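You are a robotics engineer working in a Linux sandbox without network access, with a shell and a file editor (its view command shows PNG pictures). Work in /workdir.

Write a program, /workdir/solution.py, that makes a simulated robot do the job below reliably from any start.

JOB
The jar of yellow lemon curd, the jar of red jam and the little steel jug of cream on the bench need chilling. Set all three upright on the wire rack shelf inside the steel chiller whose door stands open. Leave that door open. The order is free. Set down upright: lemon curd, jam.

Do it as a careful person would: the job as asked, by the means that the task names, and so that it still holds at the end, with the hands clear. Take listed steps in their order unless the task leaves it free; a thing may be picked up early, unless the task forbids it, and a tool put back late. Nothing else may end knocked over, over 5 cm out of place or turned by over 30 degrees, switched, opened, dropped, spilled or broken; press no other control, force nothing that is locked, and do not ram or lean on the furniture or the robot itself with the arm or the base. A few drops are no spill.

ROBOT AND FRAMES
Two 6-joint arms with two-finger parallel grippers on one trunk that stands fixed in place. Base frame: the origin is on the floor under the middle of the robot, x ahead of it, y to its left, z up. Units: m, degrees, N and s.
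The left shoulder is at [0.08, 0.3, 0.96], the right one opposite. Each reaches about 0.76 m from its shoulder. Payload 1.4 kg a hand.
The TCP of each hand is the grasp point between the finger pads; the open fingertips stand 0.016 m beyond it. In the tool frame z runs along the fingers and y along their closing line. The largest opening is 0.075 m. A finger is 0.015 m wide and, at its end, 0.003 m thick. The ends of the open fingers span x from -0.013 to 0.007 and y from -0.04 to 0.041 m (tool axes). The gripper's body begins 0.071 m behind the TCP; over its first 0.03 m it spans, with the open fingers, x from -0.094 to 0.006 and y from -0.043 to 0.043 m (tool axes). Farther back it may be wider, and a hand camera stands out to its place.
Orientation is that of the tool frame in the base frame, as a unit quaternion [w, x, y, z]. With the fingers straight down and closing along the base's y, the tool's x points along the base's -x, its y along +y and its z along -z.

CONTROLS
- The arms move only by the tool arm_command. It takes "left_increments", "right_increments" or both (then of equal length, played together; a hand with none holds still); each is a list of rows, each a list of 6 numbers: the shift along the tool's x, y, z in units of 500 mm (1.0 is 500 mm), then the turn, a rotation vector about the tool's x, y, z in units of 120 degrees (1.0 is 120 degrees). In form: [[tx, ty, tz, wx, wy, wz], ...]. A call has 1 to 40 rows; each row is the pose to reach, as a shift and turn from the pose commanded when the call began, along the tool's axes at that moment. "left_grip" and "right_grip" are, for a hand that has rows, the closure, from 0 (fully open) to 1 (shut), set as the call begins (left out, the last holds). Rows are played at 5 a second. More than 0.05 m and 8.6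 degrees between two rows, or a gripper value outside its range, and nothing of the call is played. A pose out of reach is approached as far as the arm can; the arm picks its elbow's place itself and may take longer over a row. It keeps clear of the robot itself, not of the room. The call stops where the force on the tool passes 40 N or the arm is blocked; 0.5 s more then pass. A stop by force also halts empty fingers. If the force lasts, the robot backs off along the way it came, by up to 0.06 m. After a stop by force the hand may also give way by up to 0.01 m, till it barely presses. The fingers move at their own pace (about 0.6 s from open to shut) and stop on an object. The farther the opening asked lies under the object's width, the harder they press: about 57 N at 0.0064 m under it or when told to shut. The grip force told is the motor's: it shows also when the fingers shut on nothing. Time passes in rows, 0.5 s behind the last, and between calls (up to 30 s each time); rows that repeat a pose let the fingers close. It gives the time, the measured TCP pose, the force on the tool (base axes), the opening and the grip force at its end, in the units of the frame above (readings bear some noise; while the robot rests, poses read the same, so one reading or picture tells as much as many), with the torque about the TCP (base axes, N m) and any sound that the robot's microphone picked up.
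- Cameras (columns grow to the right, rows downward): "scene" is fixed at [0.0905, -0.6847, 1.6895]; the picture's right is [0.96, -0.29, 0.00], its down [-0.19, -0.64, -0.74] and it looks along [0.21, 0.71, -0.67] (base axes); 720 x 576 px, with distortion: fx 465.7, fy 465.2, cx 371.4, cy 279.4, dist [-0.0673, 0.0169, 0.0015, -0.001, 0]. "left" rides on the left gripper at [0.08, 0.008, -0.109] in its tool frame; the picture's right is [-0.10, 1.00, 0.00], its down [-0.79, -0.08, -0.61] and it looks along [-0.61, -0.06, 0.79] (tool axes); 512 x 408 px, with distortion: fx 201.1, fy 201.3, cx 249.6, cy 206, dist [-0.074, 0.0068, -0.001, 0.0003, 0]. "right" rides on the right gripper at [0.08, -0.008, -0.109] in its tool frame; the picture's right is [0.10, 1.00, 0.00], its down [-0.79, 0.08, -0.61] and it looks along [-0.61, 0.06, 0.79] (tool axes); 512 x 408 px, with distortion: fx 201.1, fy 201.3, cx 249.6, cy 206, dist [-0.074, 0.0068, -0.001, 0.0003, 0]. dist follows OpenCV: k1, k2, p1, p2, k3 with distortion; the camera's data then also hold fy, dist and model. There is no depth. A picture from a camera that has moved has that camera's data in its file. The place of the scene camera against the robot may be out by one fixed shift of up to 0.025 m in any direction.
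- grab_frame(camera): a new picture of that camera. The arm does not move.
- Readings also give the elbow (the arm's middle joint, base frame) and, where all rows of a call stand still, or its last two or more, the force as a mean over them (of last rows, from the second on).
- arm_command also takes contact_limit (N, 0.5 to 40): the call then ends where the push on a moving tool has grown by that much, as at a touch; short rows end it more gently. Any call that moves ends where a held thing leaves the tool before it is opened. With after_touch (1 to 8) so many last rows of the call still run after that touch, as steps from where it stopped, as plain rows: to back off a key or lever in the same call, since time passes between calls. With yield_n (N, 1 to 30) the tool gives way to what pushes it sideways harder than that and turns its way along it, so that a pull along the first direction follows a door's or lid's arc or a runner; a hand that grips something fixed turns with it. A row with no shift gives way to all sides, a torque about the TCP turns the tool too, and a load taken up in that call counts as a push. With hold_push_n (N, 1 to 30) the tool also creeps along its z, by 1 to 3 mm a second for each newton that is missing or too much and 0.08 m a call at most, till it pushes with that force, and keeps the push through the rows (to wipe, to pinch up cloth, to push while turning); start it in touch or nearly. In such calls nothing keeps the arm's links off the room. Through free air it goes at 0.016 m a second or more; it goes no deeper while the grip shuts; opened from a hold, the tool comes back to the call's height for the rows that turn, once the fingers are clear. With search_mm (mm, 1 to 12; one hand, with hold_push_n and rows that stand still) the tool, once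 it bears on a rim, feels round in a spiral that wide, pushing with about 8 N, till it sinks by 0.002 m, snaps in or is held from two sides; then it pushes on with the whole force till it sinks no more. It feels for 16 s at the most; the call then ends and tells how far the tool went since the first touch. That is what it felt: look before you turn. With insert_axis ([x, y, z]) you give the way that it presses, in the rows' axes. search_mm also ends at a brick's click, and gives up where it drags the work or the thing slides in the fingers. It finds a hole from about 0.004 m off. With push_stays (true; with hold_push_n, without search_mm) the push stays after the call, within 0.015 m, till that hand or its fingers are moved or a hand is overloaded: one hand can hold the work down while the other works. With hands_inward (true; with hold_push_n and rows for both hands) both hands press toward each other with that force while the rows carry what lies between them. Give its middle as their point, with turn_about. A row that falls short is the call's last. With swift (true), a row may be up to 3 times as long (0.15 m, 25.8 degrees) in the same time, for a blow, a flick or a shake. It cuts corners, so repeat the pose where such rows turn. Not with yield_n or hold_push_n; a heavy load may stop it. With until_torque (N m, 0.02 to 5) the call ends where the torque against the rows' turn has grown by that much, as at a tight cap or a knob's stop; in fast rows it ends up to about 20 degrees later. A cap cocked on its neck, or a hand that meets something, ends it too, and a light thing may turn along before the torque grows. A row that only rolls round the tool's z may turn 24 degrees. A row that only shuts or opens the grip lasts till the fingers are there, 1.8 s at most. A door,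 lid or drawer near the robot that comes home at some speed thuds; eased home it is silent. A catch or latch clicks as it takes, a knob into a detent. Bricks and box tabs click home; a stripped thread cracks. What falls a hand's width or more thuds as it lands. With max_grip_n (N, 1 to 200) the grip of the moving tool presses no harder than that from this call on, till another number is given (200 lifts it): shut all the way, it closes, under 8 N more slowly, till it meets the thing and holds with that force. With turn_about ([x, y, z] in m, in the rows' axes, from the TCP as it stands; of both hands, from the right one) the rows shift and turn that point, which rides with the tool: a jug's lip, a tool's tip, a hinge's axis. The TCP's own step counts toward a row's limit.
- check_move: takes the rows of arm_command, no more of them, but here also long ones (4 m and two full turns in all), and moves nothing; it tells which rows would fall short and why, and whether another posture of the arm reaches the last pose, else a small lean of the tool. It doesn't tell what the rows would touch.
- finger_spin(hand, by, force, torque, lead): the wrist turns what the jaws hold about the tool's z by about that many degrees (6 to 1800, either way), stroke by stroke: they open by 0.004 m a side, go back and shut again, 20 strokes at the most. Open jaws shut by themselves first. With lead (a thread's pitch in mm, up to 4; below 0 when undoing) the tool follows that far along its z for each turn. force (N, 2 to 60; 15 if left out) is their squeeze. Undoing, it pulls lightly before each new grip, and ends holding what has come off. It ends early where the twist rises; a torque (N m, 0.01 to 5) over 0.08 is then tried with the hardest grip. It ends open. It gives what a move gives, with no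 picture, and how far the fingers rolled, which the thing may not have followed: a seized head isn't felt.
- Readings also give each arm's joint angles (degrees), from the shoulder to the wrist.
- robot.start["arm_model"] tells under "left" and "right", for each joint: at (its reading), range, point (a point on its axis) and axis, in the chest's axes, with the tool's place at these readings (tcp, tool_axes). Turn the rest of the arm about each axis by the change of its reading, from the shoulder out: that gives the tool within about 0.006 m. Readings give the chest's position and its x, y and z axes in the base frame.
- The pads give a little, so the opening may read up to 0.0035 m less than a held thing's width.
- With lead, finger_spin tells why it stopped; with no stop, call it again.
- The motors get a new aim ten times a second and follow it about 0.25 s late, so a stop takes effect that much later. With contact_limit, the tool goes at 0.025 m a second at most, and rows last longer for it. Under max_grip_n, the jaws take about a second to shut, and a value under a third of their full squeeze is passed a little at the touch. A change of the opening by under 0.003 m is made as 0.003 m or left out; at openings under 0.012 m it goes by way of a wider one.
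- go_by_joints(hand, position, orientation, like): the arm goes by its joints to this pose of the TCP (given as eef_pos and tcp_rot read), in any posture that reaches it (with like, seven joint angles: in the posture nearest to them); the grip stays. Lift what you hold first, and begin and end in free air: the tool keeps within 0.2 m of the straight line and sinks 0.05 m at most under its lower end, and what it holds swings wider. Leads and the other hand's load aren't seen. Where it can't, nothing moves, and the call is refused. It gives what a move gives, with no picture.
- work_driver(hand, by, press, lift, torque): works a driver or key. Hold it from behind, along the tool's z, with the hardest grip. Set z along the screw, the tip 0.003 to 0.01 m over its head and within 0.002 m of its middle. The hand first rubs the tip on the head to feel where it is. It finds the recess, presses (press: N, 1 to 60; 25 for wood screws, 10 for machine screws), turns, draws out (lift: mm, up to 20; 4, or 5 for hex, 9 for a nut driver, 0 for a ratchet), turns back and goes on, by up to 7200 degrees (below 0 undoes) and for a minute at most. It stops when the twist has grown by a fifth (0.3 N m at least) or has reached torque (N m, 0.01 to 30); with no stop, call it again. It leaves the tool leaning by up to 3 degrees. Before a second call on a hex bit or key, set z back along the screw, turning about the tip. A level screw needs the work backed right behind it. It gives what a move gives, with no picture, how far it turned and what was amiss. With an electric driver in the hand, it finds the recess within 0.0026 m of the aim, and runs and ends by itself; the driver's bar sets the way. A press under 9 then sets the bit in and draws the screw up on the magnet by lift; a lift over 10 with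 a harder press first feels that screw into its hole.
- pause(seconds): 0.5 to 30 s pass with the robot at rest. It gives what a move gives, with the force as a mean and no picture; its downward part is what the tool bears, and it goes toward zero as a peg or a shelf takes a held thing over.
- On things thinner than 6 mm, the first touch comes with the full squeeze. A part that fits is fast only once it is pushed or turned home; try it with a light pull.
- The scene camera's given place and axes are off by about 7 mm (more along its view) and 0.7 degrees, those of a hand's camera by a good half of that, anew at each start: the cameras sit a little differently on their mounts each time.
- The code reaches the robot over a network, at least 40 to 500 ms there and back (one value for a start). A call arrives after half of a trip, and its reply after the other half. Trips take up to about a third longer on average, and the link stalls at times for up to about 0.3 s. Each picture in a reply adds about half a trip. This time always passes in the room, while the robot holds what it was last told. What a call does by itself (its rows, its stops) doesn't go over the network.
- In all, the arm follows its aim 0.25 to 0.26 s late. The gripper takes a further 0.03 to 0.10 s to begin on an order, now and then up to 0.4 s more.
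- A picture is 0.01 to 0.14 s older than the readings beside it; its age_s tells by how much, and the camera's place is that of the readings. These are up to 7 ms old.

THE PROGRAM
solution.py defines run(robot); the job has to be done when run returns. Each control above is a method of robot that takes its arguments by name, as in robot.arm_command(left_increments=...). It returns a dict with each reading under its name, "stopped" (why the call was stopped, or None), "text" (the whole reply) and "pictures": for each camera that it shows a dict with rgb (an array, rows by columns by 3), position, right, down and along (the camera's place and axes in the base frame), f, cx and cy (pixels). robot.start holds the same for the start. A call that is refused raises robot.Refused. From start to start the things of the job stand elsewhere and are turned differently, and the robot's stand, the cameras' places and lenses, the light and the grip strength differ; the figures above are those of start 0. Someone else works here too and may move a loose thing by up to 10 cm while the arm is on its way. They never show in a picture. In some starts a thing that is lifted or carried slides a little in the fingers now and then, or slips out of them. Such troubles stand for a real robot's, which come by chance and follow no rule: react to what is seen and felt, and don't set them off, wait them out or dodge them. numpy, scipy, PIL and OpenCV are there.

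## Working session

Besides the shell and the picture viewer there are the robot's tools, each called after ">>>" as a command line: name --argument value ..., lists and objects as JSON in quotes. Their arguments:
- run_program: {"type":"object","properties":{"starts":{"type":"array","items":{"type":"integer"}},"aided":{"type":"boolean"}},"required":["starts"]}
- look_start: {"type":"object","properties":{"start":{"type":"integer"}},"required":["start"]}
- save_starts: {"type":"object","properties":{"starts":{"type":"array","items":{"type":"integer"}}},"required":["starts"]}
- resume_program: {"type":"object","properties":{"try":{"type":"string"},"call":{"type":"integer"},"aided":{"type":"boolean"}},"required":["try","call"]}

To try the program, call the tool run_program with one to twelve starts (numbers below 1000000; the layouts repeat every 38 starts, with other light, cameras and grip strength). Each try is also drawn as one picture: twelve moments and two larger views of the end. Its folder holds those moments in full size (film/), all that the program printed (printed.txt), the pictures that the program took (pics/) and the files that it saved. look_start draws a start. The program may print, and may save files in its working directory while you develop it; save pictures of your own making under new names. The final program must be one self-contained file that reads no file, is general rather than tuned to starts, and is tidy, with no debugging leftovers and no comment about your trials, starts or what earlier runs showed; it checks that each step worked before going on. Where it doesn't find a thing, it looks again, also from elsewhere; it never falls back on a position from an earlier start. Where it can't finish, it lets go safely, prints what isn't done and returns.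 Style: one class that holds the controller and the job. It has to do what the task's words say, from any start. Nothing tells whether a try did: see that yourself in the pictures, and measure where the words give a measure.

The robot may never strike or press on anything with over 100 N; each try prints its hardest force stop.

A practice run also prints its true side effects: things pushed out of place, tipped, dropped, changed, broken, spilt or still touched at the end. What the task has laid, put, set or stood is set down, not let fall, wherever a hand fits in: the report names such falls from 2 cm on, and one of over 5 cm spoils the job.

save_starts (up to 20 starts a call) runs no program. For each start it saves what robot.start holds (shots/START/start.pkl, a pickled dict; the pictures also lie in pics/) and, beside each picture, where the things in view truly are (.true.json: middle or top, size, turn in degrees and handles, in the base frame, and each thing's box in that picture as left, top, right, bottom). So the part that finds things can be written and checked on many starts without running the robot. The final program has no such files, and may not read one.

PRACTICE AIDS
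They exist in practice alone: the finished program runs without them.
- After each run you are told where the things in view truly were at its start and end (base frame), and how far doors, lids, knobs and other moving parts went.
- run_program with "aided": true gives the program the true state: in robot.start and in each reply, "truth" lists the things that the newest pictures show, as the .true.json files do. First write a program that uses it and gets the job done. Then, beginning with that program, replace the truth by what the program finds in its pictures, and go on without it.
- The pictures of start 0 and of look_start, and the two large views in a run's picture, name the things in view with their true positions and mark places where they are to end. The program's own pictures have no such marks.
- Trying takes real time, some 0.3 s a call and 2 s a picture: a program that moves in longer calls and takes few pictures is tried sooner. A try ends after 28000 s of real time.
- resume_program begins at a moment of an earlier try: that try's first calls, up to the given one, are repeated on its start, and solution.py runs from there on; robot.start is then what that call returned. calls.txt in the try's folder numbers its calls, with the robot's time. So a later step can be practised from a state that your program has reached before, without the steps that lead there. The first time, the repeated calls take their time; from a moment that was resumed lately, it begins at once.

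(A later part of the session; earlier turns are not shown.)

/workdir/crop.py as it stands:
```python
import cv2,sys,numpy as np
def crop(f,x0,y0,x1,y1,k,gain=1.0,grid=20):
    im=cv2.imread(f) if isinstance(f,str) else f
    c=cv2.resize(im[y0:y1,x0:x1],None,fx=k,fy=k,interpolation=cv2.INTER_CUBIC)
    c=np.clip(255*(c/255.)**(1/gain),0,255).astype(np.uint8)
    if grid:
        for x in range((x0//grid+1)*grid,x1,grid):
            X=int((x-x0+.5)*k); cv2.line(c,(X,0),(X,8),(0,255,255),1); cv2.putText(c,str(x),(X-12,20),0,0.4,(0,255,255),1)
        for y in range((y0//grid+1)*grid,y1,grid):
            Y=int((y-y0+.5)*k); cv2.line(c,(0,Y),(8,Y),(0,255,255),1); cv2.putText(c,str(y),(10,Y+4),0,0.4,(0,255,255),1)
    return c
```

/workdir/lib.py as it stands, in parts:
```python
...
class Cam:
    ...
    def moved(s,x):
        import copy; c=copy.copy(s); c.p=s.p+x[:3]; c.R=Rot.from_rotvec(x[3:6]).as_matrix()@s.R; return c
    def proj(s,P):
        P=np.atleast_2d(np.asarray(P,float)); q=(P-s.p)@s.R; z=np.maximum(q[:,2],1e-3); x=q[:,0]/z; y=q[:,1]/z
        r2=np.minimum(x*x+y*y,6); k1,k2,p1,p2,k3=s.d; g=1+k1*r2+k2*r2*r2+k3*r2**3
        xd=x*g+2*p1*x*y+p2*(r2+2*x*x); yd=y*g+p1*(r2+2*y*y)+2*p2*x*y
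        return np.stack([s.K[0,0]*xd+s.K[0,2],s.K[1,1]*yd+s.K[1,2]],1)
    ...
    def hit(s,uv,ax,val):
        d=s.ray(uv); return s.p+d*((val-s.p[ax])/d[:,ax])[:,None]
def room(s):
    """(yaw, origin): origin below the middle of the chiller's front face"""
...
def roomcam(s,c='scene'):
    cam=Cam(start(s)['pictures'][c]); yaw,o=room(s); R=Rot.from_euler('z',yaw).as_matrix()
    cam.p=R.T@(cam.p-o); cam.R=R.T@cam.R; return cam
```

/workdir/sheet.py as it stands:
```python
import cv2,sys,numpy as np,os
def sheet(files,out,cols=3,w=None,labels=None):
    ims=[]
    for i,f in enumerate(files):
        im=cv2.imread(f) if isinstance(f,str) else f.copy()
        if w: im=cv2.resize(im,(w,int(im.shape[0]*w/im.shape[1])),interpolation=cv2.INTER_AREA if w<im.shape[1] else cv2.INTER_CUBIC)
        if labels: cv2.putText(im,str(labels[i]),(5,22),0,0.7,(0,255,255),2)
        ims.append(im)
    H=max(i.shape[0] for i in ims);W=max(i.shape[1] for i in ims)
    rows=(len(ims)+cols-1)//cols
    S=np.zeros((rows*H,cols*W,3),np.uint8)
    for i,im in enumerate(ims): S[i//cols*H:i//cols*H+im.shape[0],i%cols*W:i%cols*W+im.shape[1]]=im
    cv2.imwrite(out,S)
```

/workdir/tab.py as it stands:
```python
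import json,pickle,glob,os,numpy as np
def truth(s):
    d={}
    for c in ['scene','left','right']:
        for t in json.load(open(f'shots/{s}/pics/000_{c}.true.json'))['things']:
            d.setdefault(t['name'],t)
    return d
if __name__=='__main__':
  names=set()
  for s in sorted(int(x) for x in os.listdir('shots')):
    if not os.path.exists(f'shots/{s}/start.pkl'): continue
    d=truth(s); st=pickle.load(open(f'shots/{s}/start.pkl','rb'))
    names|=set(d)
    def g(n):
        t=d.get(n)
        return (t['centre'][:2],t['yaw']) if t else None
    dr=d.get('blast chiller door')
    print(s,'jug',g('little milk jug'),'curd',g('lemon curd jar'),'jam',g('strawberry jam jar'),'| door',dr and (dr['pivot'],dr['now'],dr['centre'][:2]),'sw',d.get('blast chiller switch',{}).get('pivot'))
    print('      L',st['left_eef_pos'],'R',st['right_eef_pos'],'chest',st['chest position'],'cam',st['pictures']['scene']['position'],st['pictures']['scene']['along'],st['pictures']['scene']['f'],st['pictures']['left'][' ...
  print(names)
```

View /workdir/pics/a.png

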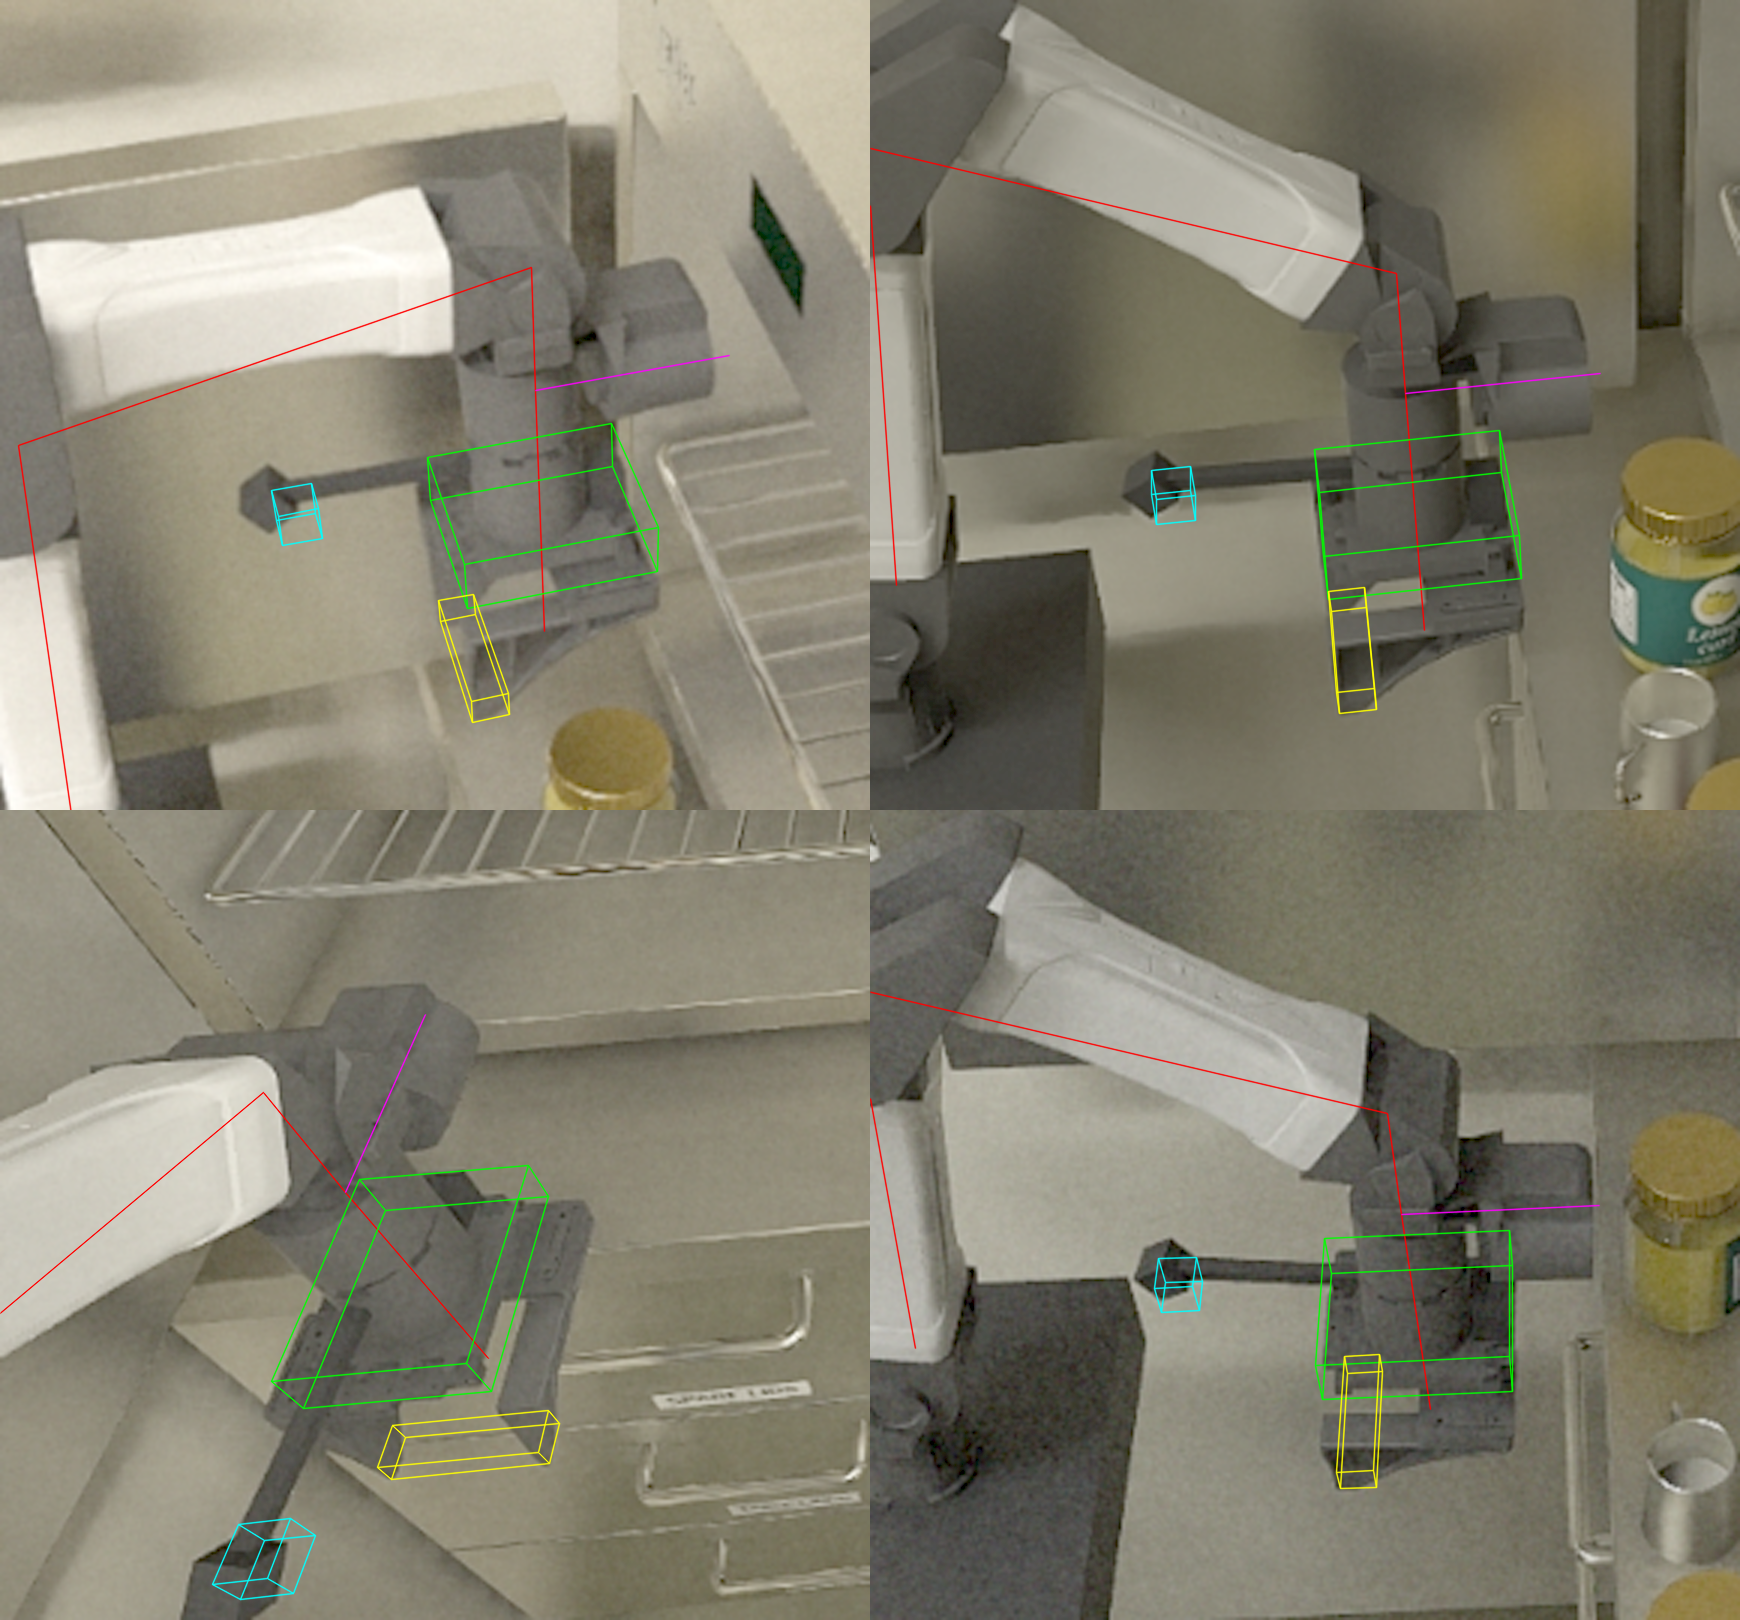

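```bash
cd /workdir; cat > m2.py <<'E'
from kin import *
from crop import crop
from sheet import sheet
g,X=pickle.load(open('ba.pkl','rb'))
def basecam(s):
    c=roomcam(s).moved(X[s]); yaw,o=room(s); R=Rot.from_euler('z',yaw).as_matrix(); c.p=R@c.p+o; c.R=R@c.R; return c
if __name__=='__main__':
  c=basecam(1); k=720/1000
  for z in(0.893,): print('plate',c.hit(np.array([[183,410],[300,368],[245,612]])*k,2,z))
  c0=basecam(0); print(c0.hit([[200,255],[290,243],[364,556],[218,372]],2,0.893))
  print('pole',c.hit(np.array([[240,580],[130,390]])*k,1,0),c0.hit([[135,130],[205,340],[118,130],[155,125]],1,0))
  c=basecam(21); print('21 plate',c.hit(np.array([[218,425],[250,352],[432,445]])*1.2,2,0.893),c.hit(np.array([[478,170],[435,420],[490,60],[415,70]])*1.2,1,0))
  h=Cam(dict(position=[0.08,0.008,-0.109],right=[-.1,1,0],down=[-.79,-.08,-.61],along=[-.61,-.06,.79],f=201.1,cx=249.6,cy=206,dist=[-0.074,0.0068,-0.001,0.0003,0]))
  print('finger',h.hit([[121,281],[162,281],[421,283],[202,186],[312,177],[170,265],[165,240],[390,240],[185,210],[335,205]],0,0.006))
  c=roomcam(2,'left'); print('wall',c.hit([[299,10],[299,110]],2,0),c.hit([[420,235]],2,.9),c.hit([[299,112]],0,-.11))
  out=[]
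  for s,n in((4,'strawberry jam jar'),(9,'lemon curd jar'),(18,'strawberry jam jar'),(7,'lemon curd jar'),(4,'little milk jug'),(12,'little milk jug'),(7,'little milk jug'),(10,'little milk jug')):
    c=basecam(s); t=truth(s)[n]; u=c.proj(t['centre'])[0].astype(int); r=55 if 'jar' in n else 34; k=440/(2*r)
    im=crop(c.rgb[...,::-1].copy(),u[0]-r,u[1]-r,u[0]+r,u[1]+r,k,1.5,0); out.append(im); print(t)
  sheet(out,'pics/a.png',4)
E
python3 m2.py
```

```text
plate [[-0.0734  0.3875  0.893 ]
 [ 0.1481  0.398   0.893 ]
 [-0.0552 -0.0367  0.893 ]]
[[-0.0708  0.3682  0.893 ]
 [ 0.1732  0.3521  0.893 ]
 [ 0.1503 -0.4697  0.893 ]
 [-0.0447 -0.0457  0.893 ]]
pole [[-0.0456  0.      0.9278]
 [-0.0412  0.      1.4126]] [[-0.0557  0.      1.4054]
 [-0.0572  0.      0.948 ]
 [-0.078   0.      1.4085]
 [-0.0271  0.      1.409 ]]
21 plate [[-0.1282  0.4065  0.893 ]
 [ 0.0978  0.4144  0.893 ]
 [-0.0962  0.0044  0.893 ]] [[-0.0817  0.      1.4093]
 [-0.0556  0.      0.9151]
 [-0.0523  0.      1.5551]
 [ 4.5958  0.      1.2361]]
finger [[ 0.006  -0.0579 -0.0608]
 [ 0.006  -0.0378 -0.0613]
 [ 0.006   0.067  -0.07  ]
 [ 0.006  -0.0343  0.0158]
 [ 0.006   0.045   0.0151]
 [ 0.006  -0.0367 -0.0529]
 [ 0.006  -0.0447 -0.0365]
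 [ 0.006   0.0666 -0.0473]
 [ 0.006  -0.04   -0.0115]
 [ 0.006   0.0501 -0.0182]]
wall [[-0.4293  0.3168  0.    ]
 [-0.0665  0.3247 -0.    ]] [[-0.1914  0.2283  0.9   ]] [[-0.11    0.2808  0.2116]]
{'name': 'strawberry jam jar', 'centre': [0.363, -0.052, 0.957], 'size': [0.076, 0.076, 0.115], 'yaw': -164.0, 'tilt': 0, 'foot_top_z': [0.9, 1.015], 'box': [388, 424, 445, 509]}
{'name': 'lemon curd jar', 'centre': [0.487, 0.255, 0.957], 'size': [0.076, 0.076, 0.115], 'yaw': 18.0, 'tilt': 0, 'foot_top_z': [0.9, 1.015], 'box': [362, 314, 412, 395]}
{'name': 'strawberry jam jar', 'centre': [0.433, 0.057, 0.957], 'size': [0.076, 0.076, 0.115], 'yaw': 175.0, 'tilt': 0, 'foot_top_z': [0.9, 1.015], 'box': [359, 422, 417, 520]}
{'name': 'lemon curd jar', 'centre': [0.539, 0.218, 0.957], 'size': [0.076, 0.076, 0.115], 'yaw': -72.0, 'tilt': 0, 'foot_top_z': [0.9, 1.015], 'box': [375, 327, 422, 406]}
{'name': 'little milk jug', 'centre': [0.352, 0.096, 0.93], 'size': [0.073, 0.054, 0.06], 'yaw': -178.0, 'tilt': 0, 'foot_top_z': [0.9, 0.96], 'box': [357, 369, 401, 418]}
{'name': 'little milk jug', 'centre': [0.521, 0.29, 0.93], 'size': [0.073, 0.054, 0.06], 'yaw': 96.0, 'tilt': 0, 'foot_top_z': [0.9, 0.96], 'box': [283, 389, 328, 441]}
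{'name': 'little milk jug', 'centre': [0.518, 0.098, 0.93], 'size': [0.073, 0.054, 0.06], 'yaw': -113.0, 'tilt': 0, 'foot_top_z': [0.9, 0.96], 'box': [397, 404, 431, 455]}
{'name': 'little milk jug', 'centre': [0.467, 0.035, 0.93], 'size': [0.073, 0.054, 0.06], 'yaw': -34.0, 'tilt': 0, 'foot_top_z': [0.9, 0.96], 'box': [362, 333, 400, 379]}
```

View /workdir/pics/a.png

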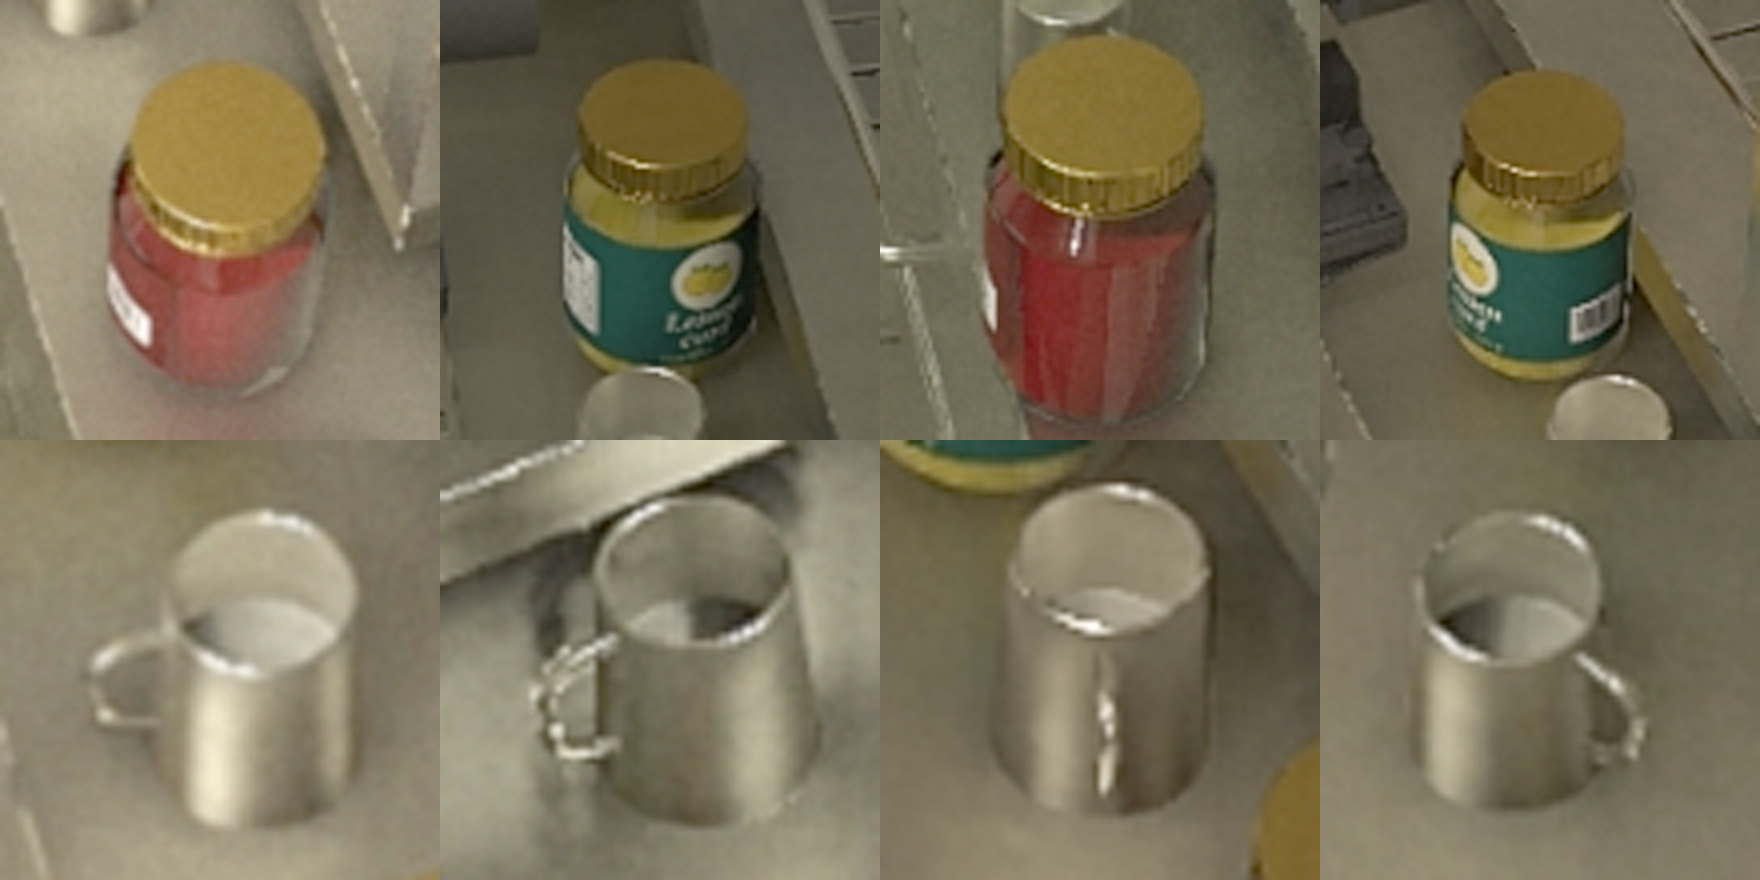

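```bash
cd /workdir; cat > motion.py <<'E'
import numpy as np
from scipy.spatial.transform import Rotation

UP = np.array([0.0, 0.0, 1.0])
SIDE = {"left": 1, "right": -1}
LEVEL_TOOL = np.array([[0.0, 0, 1], [0, 1, 0], [-1, 0, 0]])
JOINT_LOW = np.array([-145.0, -88, 14, -88, -88, -118])
JOINT_HIGH = np.array([145.0, 118, 175, 88, 88, 118])
UPPER_ARM, FOREARM = 0.264, 0.2522
BENCH, RACK, CEILING = 0.90, 1.06, 1.29
FURNITURE = np.array([
    [[-0.133, -2.0, 0.0], [0.6, 0.31, BENCH]],
    [[-0.165, -2.0, 0.0], [0.6, 0.31, 0.83]],
    [[0.0, -0.251, BENCH], [0.44, -0.22, 1.40]],
    [[0.0, 0.22, BENCH], [0.44, 0.251, 1.40]],
    [[0.0, -0.25, CEILING], [0.44, 0.25, 1.40]],
    [[0.0, -0.25, BENCH], [0.44, 0.25, 0.95]],
    [[0.012, -0.22, 1.052], [0.44, 0.22, RACK]],
    [[-0.02, -0.19, 1.32], [0.0, -0.15, 1.37]],
    [[-0.533, 0.214, 0.92], [-0.033, 0.31, CEILING]],
    [[-2.0, 0.30, 0.0], [0.6, 0.6, 2.0]],
    [[0.008, -0.84, BENCH], [0.5, -0.331, 1.40]],
    [[-0.045, -0.81, 1.03], [0.01, -0.75, 1.28]],
])

def turn(axis, degrees):
    return Rotation.from_euler(axis, degrees, degrees=True).as_matrix()

def tool_axes(heading, pitch):
    return turn("ZY", np.stack([heading, pitch], -1)) @ LEVEL_TOOL

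def hand_balls(hand, opening):
    side, half = 0.008 * SIDE[hand], opening / 2
    balls = [(-0.0435, 0, z, 0.032) for z in (-0.105, -0.14, -0.175)]
    balls += [(x, y, -0.079, 0.014) for x in (-0.008, -0.044, -0.08) for y in (-0.029, 0, 0.029)]
    balls += [(x, side, -0.12, 0.01) for x in (0.015, 0.04, 0.062)] + [(0.089, side, -0.121, 0.02)]
    for s in (-1, 1):
        balls += [(-0.002, s * (half + 0.002), 0.01, 0.006), (-0.004, s * (half + 0.003), -0.006, 0.008),
                  (-0.008, s * (half + 0.006), -0.028, 0.012), (-0.034, s * (half + 0.006), -0.036, 0.011)]
        balls += [(x, s * (half + 0.012), -0.057, 0.014) for x in (-0.008, -0.032, -0.056, -0.08)]
    return np.array(balls)

def arm_posture(hand, position, axes):
    z = axes[:, :, 2]
    wrist = position - 0.1666 * z - 0.0435 * axes[:, :, 0]
    foot = np.array([0.06, 0.3 * SIDE[hand], 0.96])
    swing = np.arctan2(wrist[:, 1] - foot[1], wrist[:, 0] - foot[0])
    out = np.stack([np.cos(swing), np.sin(swing), 0 * swing], 1)
    across = np.cross(UP, out)
    def along(angle):
        return np.sin(angle)[:, None] * out + np.cos(angle)[:, None] * UP
    slope = np.arctan2((z * out).sum(1), z[:, 2]) % (2 * np.pi)
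    wag = np.arcsin(np.clip((z * across).sum(1), -1, 1))
    wag_axis = along(slope + np.pi / 2)
    roll = np.arctan2((np.cross(wag_axis, axes[:, :, 0]) * z).sum(1), (wag_axis * axes[:, :, 0]).sum(1))
    shoulder, bend = foot + 0.02 * out, wrist - 0.0739 * along(slope)
    reach, rise = ((bend - shoulder) * out).sum(1), bend[:, 2] - shoulder[:, 2]
    span = np.hypot(reach, rise)
    fold = np.arccos(np.clip((span ** 2 - UPPER_ARM ** 2 - FOREARM ** 2) / (2 * UPPER_ARM * FOREARM), -1, 1))
    lift = np.arctan2(reach, rise) - np.arctan2(FOREARM * np.sin(fold), UPPER_ARM + FOREARM * np.cos(fold))
    fold = fold + np.radians(13.76)
    joints = np.degrees(np.stack([swing, lift, fold, slope - lift - fold, wag, roll], 1))
    slack = 0.004 * np.minimum(joints - JOINT_LOW, JOINT_HIGH - joints).min(1)
    slack = np.minimum(slack, 2 * (UPPER_ARM + FOREARM - span))
    elbow = shoulder + UPPER_ARM * along(lift)
    knuckle = bend - 0.245 * along(lift + fold)
    centres = [shoulder + t * (elbow - shoulder) for t in (0.3, 0.55, 0.8, 1)]
    centres += [knuckle + t * (bend - knuckle) for t in (0, 0.25, 0.5, 0.75, 1)]
    centres += [wrist - 0.05 * wag_axis, wrist - 0.072 * wag_axis, (wrist + bend) / 2 - 0.04 * wag_axis]
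    radii = np.array([0.042, 0.042, 0.045, 0.055, 0.05, 0.042, 0.042, 0.044, 0.046, 0.034, 0.034, 0.03])
    return joints, slack, np.stack(centres, 1), radii

def box_distance(points, boxes):
    gap = np.maximum(boxes[:, 0] - points[..., None, :], points[..., None, :] - boxes[:, 1])
    return (np.linalg.norm(np.maximum(gap, 0), axis=-1) + np.minimum(gap.max(-1), 0)).min(-1)

def post_distance(points, posts):
    radial = np.linalg.norm(points[..., None, :2] - posts[:, :2], axis=-1) - posts[:, 2]
    above = points[..., None, 2] - posts[:, 3]
    return (np.hypot(np.maximum(radial, 0), np.maximum(above, 0)) + np.minimum(np.maximum(radial, above), 0)).min(-1)

class Arms:
    def __init__(self, robot):
        self.robot, self.state = robot, robot.start
        self.rng = np.random.default_rng(0)
        self.posts = []
    def read(self, hand):
        axes = Rotation.from_quat(np.roll(self.state[hand + "_tcp_rot"], -1)).as_matrix()
        return self.axes.T @ (np.array(self.state[hand + "_eef_pos"]) - self.origin), self.axes.T @ axes
    def pose(self, hand):
        position, axes = self.read(hand)
        heading = np.arctan2(-axes[0, 1], axes[1, 1])
        return np.r_[position, np.degrees([heading, np.arctan2(-axes[2, 2], -axes[2, 0])])]
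    def body(self, hand, poses, opening=0.075):
        axes = self.axes @ tool_axes(poses[:, 3], poses[:, 4])
        position = poses[:, :3] @ self.axes.T + self.origin
        joints, slack, centres, radii = arm_posture(hand, position, axes)
        balls = hand_balls(hand, opening)
        centres = np.concatenate([centres, position[:, None] + balls[:, :3] @ axes.transpose(0, 2, 1)], 1)
        return slack, centres.astype(np.float32), np.r_[radii, balls[:, 3]]
    def clearance(self, hand, poses):
        poses = np.atleast_2d(poses)
        slack, centres, radii = self.body(hand, poses)
        inside = (centres - self.origin) @ self.axes
        gap = box_distance(inside, FURNITURE)
        if self.posts:
            gap = np.minimum(gap, post_distance(inside, np.array(self.posts)))
        gap = np.minimum(gap, post_distance(centres, np.array([[-0.055, 0, 0.035, 1.7]])))
        gap[:, 3:] = np.minimum(gap[:, 3:], box_distance(centres[:, 3:], np.array([[[-0.12, -0.43, 0], [0.14, 0.43, 0.9]]])))
        gap[:, 8:] = np.minimum(gap[:, 8:], post_distance(centres[:, 8:], np.array([[0.06, y, 0.06, 1.0] for y in (-.3, .3)])))
        other = "left" if hand == "right" else "right"
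        _, theirs, sizes = self.body(other, self.pose(other)[None])
        apart = np.linalg.norm(centres[:, ::2, None] - theirs[0, ::2], axis=-1) - sizes[::2] - 0.02
        gap[:, ::2] = np.minimum(gap[:, ::2], apart.min(-1))
        return np.minimum((gap - radii).min(1), slack)
    def route(self, hand, goal, margin=0.04):
        start = self.pose(hand)
        scale = np.array([1, 1, 1, 0.003, 0.003])
        def cost(vias, n):
            nodes = np.concatenate([np.broadcast_to(start, (len(vias), 1, 5)), vias, np.broadcast_to(goal, (len(vias), 1, 5))], 1)
            t = ((np.arange(n) + 0.5) / n)[:, None]
            poses = nodes[:, :-1, None] * (1 - t) + nodes[:, 1:, None] * t
            gaps = self.clearance(hand, poses.reshape(-1, 5)).reshape(poses.shape[:3])
            length = np.linalg.norm(np.diff(nodes, axis=1) * scale, axis=-1)
            short = np.maximum(margin - gaps, 0) / margin
            return (length * (1 + 30 * (short ** 2).mean(-1))).sum(1) + 2 * short.max((1, 2)) ** 2, gaps.min((1, 2))
        best = np.linspace(start, goal, 4)[1:3]
        score, gap = cost(best[None], 14)
        if gap[0] < margin:
            for spread in (0.12, 0.12, 0.08, 0.08, 0.05, 0.03, 0.02):
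                vias = best + spread / scale * self.rng.normal(size=(40, 2, 5)) * self.rng.uniform(0.2, 1, (40, 2, 1))
                vias[0] = best
                best = vias[np.argmin(cost(vias, 8)[0])]
            score, gap = cost(best[None], 25)
        return [*best, goal], gap[0]
    def follow(self, hand, poses, step=0.03, **options):
        nodes = [self.pose(hand), *poses]
        rows = []
        for a, b in zip(nodes, nodes[1:]):
            count = max(np.linalg.norm((b - a)[:3]) / step, np.linalg.norm((b - a)[3:]) / (200 * step))
            rows.extend(np.linspace(a, b, int(count) + 2)[1:])
        rows.append(rows[-1])
        position, axes = self.read(hand)
        for first in range(0, len(rows), 40):
            part = np.array(rows[first:first + 40])
            aims = tool_axes(part[:, 3], part[:, 4])
            steps = np.c_[(part[:, :3] - position) @ axes / 0.5, Rotation.from_matrix(axes.T @ aims).as_rotvec(degrees=True) / 120]
            self.state = self.robot.arm_command(**{hand + "_increments": steps.tolist()}, **options)
            position, axes = part[-1, :3], aims[-1]
            if self.state["stopped"]:
                return False
        return True
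E
cat > t1.py <<'E'
from motion import *
import lib,time,types
for s in (22,0,12,21):
    r=types.SimpleNamespace(start=lib.start(s)); a=Arms(r); yaw,a.origin=lib.room(s); a.axes=turn('z',np.degrees(yaw))
    for h in SIDE: print(s,h,a.pose(h),a.clearance(h,a.pose(h)))
    for g in ([-.17,0,1.17,0,0],[-.2,-.1,1.15,-20,15],[-.17,-.2,1.05,-30,10]):
        t=time.time(); print(g,a.clearance('left',np.array(g)),a.route('left',np.array(g))[1],time.time()-t)
E
python3 t1.py
cat motion.py > solution.py; cat >> solution.py <<'E'

def run(robot):
    import pickle
    a=Arms(robot); T={t['name']:t for t in robot.start['truth']}
    a.axes=np.eye(3); a.origin=np.array(T['blast chiller door']['pivot'])+[0.037,-0.246,-0.92]
    for n in ('lemon curd jar','strawberry jam jar','little milk jug'):
        c=np.array(T[n]['centre'])-a.origin; a.posts.append([c[0],c[1],0.045,T[n]['foot_top_z'][1]])
    log=[]
    cu=a.posts[0]; ju=a.posts[2]; ja=a.posts[1]
    G=[('left',[-.17,-.03,1.15,-10,20]),('left',[-.12,0,1.18,0,0]),('left',[-.08,.08,1.18,0,0]),('left',[-.08,-.1,1.18,-15,0]),('left',[-.17,-.2,1.15,-25,30]),
       ('left',[cu[0]-.11,cu[1]+.04,1.03,-20,5]),('left',[cu[0]-.07,cu[1]+.025,1.01,-20,5]),('left',[-.17,-.03,1.15,-10,20]),
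       ('right',[-.18,-.42,1.15,10,30]),('right',[ja[0]-.11,ja[1],1.02,0,5]),('right',[ju[0]-.1,ju[1]-.0,1.0,0,25]),('right',[-.17,-.25,1.15,30,20])]
    for h,g in G:
        g=np.array(g,float); path,gap=a.route(h,g); print(h,g,'gap',gap)
        if gap<0.003: continue
        ok=a.follow(h,path); print(ok,(a.pose(h)-g).round(4),list(a.state['pictures']))
        if not log: print(a.state['text'])
        log.append((h,g,a.state))
    pickle.dump((a.origin,log),open('log.pkl','wb'))
E
```

```text
22 left [-0.2245  0.1124  0.8849 -0.     90.    ] [0.0294]
22 right [-0.2229 -0.4906  0.8847  0.0014 89.5416] [0.0296]
[-0.17, 0, 1.17, 0, 0] [-0.0048] -0.0025901283280204968 0.885023832321167
[-0.2, -0.1, 1.15, -20, 15] [-0.0346] -0.03169301219968537 0.8195018768310547
[-0.17, -0.2, 1.05, -30, 10] [0.0277] 0.02885519766807556 0.8191509246826172
0 left [-0.124   0.11    1.0331 -0.4577 89.7722] [0.0016]
0 right [-0.1932 -0.6539  1.0349 -0.2284 90.113 ] [-0.0004]
[-0.17, 0, 1.17, 0, 0] [-0.0842] -0.08856030583381652 0.8395037651062012
[-0.2, -0.1, 1.15, -20, 15] [-0.0895] -0.08601200795173645 0.8369960784912109
[-0.17, -0.2, 1.05, -30, 10] [-0.0226] -0.018081135511398318 0.8333666324615479
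12 left [-0.4207  0.0989  0.8843  0.1155 90.4586] [0.0194]
12 right [-0.1854 -0.7419  0.8844  0.0007 90.6875] [-0.0098]
[-0.17, 0, 1.17, 0, 0] [0.1505] 0.024914021492004446 0.8339424133300781
[-0.2, -0.1, 1.15, -20, 15] [0.1609] 0.02513080358505254 0.8337869644165039
[-0.17, -0.2, 1.05, -30, 10] [0.1144] 0.024808878898620657 0.8293428421020508
21 left [ -0.1291  -0.1104   1.0331 -45.001   90.1146] [0.0016]
21 right [ -0.5113  -0.9335   0.8842 -44.6568  89.8871] [0.1129]
[-0.17, 0, 1.17, 0, 0] [-0.3125] -0.18870473951928124 0.8583071231842041
[-0.2, -0.1, 1.15, -20, 15] [-0.2271] -0.2143804660654887 0.852975606918335
[-0.17, -0.2, 1.05, -30, 10] [-0.1564] -0.13493737372915485 0.8571555614471436
```

>>> run_program --starts '[22]' --aided true

```text
start 22: the program ran to its end; ended at 38 s after 9 calls; force stops 0; side effects: none; picture: runs/004_start22/film.png
truly, at the start (base frame, m): little milk jug middle [0.482, -0.134, 0.93], turned -144.0 degrees; blast chiller shelf top [0.7, 0.19, 1.06], turned 90.0 degrees; lemon curd jar middle [0.443, 0.002, 0.957], turned 35.0 degrees; strawberry jam jar middle [0.465, -0.248, 0.957], turned 140.0 degrees; left dough roll middle [0.45, -0.388, 0.92], turned 90.0 degrees; small dough roll tray middle [0.45, -0.438, 0.906], turned -90.0 degrees; right dough roll middle [0.45, -0.488, 0.92], turned 90.0 degrees; blast chiller door middle [0.246, 0.419, 1.105], turned to 90.0 degrees (shut 0.0, open 100.0); dough prover door middle [0.548, -0.401, 1.106], turned to 0.0 degrees (shut 0.0, open 100.0); spare lids drawer middle [0.574, 0.18, 0.711], slid to 0.0 (shut 0.0, open 0.42); prover water dish middle [0.64, -0.49, 0.968], turned 90.0 degrees; bulk cupboard left door middle [0.428, -0.358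, 0.501], turned to 0.0 degrees (shut 0.0, open 100.0)
truly, at the end (base frame, m): little milk jug middle [0.482, -0.134, 0.93], turned -144.0 degrees; blast chiller shelf top [0.7, 0.19, 1.06], turned 90.0 degrees; lemon curd jar middle [0.443, 0.002, 0.957], turned 35.0 degrees; strawberry jam jar middle [0.465, -0.248, 0.957], turned 140.0 degrees; blast chiller switch middle [0.525, 0.02, 1.346], turned to 0.0 degrees (shut 0.0, open 24.0); dough prover door middle [0.548, -0.401, 1.106], turned to 0.0 degrees (shut 0.0, open 100.0); spare lids drawer middle [0.574, 0.18, 0.711], slid to 0.0 (shut 0.0, open 0.42); blast chiller door middle [0.246, 0.421, 1.105], turned to 90.6 degrees (shut 0.0, open 100.0)
truly, parts that move: blast chiller door turns from 0 (shut) to 100 (open) degrees: 90 at the start, 90 to 90.6 on the way, 90.6 at the end; dough prover door turns from 0 (shut) to 100 (open) degrees: 0 at the start, 0 to 0 on the way, 0 at the end; spare lids drawer slides from 0 (shut) to 420 (open) mm: 0 at the start, 0 to 0 on the way, 0 at the end; bulk cupboard left door turns from 0 (shut) to 100 (open) degrees: 0 at the start, 0 to 0 on the way, 0 at the end; blast chiller switch turns from 0 (shut) to 24 (open) degrees: 0 at the start, 0 to 0 on the way, 0 at the end
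left [ -0.17  -0.03   1.15 -10.    20.  ] gap -0.005132802272119305
left [-0.12  0.    1.18  0.    0.  ] gap 0.0033489749127030774
False [ 3.1000e-03  1.1300e-02 -6.4000e-03 -5.3516e+00 -4.4240e-01] []
time_s: 7.0
left_eef_pos: [0.4131, 0.2013, 1.1736]
left_tcp_rot: [0.709, 0.028, 0.704, -0.038]
left_contact_force: [-0.8, 0.5, -0.3]
left_wrist_torque: [0.01, -0.03, 0.06]
left_gripper_width: 0.075
left_grip_force: 0.1
left_joint angles: [23.7, -31.9, 0.0, 128.4, -7.0, 108.2, 0.6]
left_elbow: [-0.05, 0.348, 1.1839]
right_eef_pos: [0.3071, -0.3008, 0.8847]
right_tcp_rot: [0.004, 0.001, 1.0, 0.003]
right_contact_force: [0.0, -0.6, -0.2]
right_wrist_torque: [-0.02, 0.01, 0.01]
right_gripper_width: 0.075
right_grip_force: 0.1
right_joint angles: [-0.3, 7.9, 0.0, 118.3, 53.4, 89.7, -0.3]
right_elbow: [0.1161, -0.3001, 1.2209]
left joints allow a turn about the tool's z of: [110.0, -110.0]
the left forearm leant on something, up to 11 N
chest position: [-0.0002, -0.0001, 0.96]
chest axes: [[1.0, 0.0, 0.0], [0.0, 1.0, 0.0], [0.0, 0.0, 1.0]]
head pan, tilt: [7.7, 40.7]
stops so far: 1
stopped in row 23 (left hand): the arm was blocked (forearm on something outside); the commanded pose is now the measured one
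left [-0.08  0.08  1.18  0.    0.  ] gap 0.018538295615210663
True [ 1.000e-04  1.200e-03 -2.800e-03 -1.621e-01  3.242e-01] []
left [ -0.08  -0.1    1.18 -15.     0.  ] gap 0.024714731216430662
True [ 0.0015 -0.0032 -0.0005  0.2062  0.3633] []
left [ -0.17  -0.2    1.15 -25.    30.  ] gap 0.027005814552307127
True [ 0.002   0.0018 -0.0018 -0.4315  0.3546] []
left [ -0.197  -0.148   1.03  -20.      5.   ] gap -0.0018122563362121605
left [ -0.157  -0.163   1.01  -20.      5.   ] gap 0.025410486639069925
True [-0.0021 -0.0026  0.0069  0.5619 -0.9671] []
left [ -0.17  -0.03   1.15 -10.    20.  ] gap -0.004896676319132466
right [-0.18 -0.42  1.15 10.   30.  ] gap 0.017149377479922664
True [-0.0011 -0.0015  0.0031  0.2595 -0.0988] []
right [-0.175 -0.438  1.02   0.     5.   ] gap 0.04207643036570169
True [ 0.003   0.0026  0.0011 -0.0361  0.1061] []
right [-0.148 -0.324  1.     0.    25.   ] gap 0.03236172729730606
True [-0.0014 -0.0043 -0.0062 -0.4329 -0.3491] []
right [-0.17 -0.25  1.15 30.   20.  ] gap 0.03617305690050125
True [-0.      0.0018 -0.0004  0.0856  0.1532] []
```

```bash
cd /workdir; sed -i 's/radii = np.array(\[0.042, 0.042, 0.045, 0.055, 0.05,/radii = np.array([0.042, 0.042, 0.047, 0.06, 0.06,/' motion.py
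cat motion.py > solution.py; cat >> solution.py <<'E'

def run(robot):
    import pickle
    a=Arms(robot); T={t['name']:t for t in robot.start['truth']}
    a.axes=np.eye(3); a.origin=np.array(T['blast chiller door']['pivot'])+[0.037,-0.246,-0.92]
    for n in ('lemon curd jar','strawberry jam jar','little milk jug'):
        c=np.array(T[n]['centre'])-a.origin; a.posts.append([c[0],c[1],0.045,T[n]['foot_top_z'][1]])
    log=[]
    cu=a.posts[0]; ju=a.posts[2]; ja=a.posts[1]
    G=[('left',[-.15,0.0,1.15,-10,25]),('left',[-.08,.08,1.18,0,0]),('left',[-.08,0,1.18,0,0]),('left',[-.08,-.1,1.18,-15,0]),('left',[0.02,-.05,1.165,0,0]),('left',[-.08,-.05,1.13,-10,20]),('left',[-.17,-.2,1.15,-25,30]),
       ('left',[cu[0]-.11,cu[1]+.04,1.03,-20,5]),('left',[cu[0]-.06,cu[1]+.022,1.01,-20,5]),('left',[-.1,.08,1.15,0,20]),
       ('right',[-.18,-.42,1.15,10,30]),('right',[ja[0]-.11,ja[1],1.02,0,5]),('right',[ja[0]-.06,ja[1],1.01,0,5]),('right',[ju[0]-.1,ju[1]-.0,1.0,0,25]),('right',[ju[0]-.06,ju[1]-.0,0.97,0,25]),('right',[-.17,-.25,1.15,30,20])]
    for h,g in G:
        g=np.array(g,float); path,gap=a.route(h,g); print(h,g,'gap',round(gap,3))
        if gap<0.008 and len(log): continue
        ok=a.follow(h,path); print(ok,(a.pose(h)-g).round(3))
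        r=robot.grab_frame(camera=h)
        if not log: print(r['text'],list(r))
        log.append((h,g,a.state,r))
    pickle.dump((a.origin,log),open('log.pkl','wb'))
E
```

```text
(no output)
```

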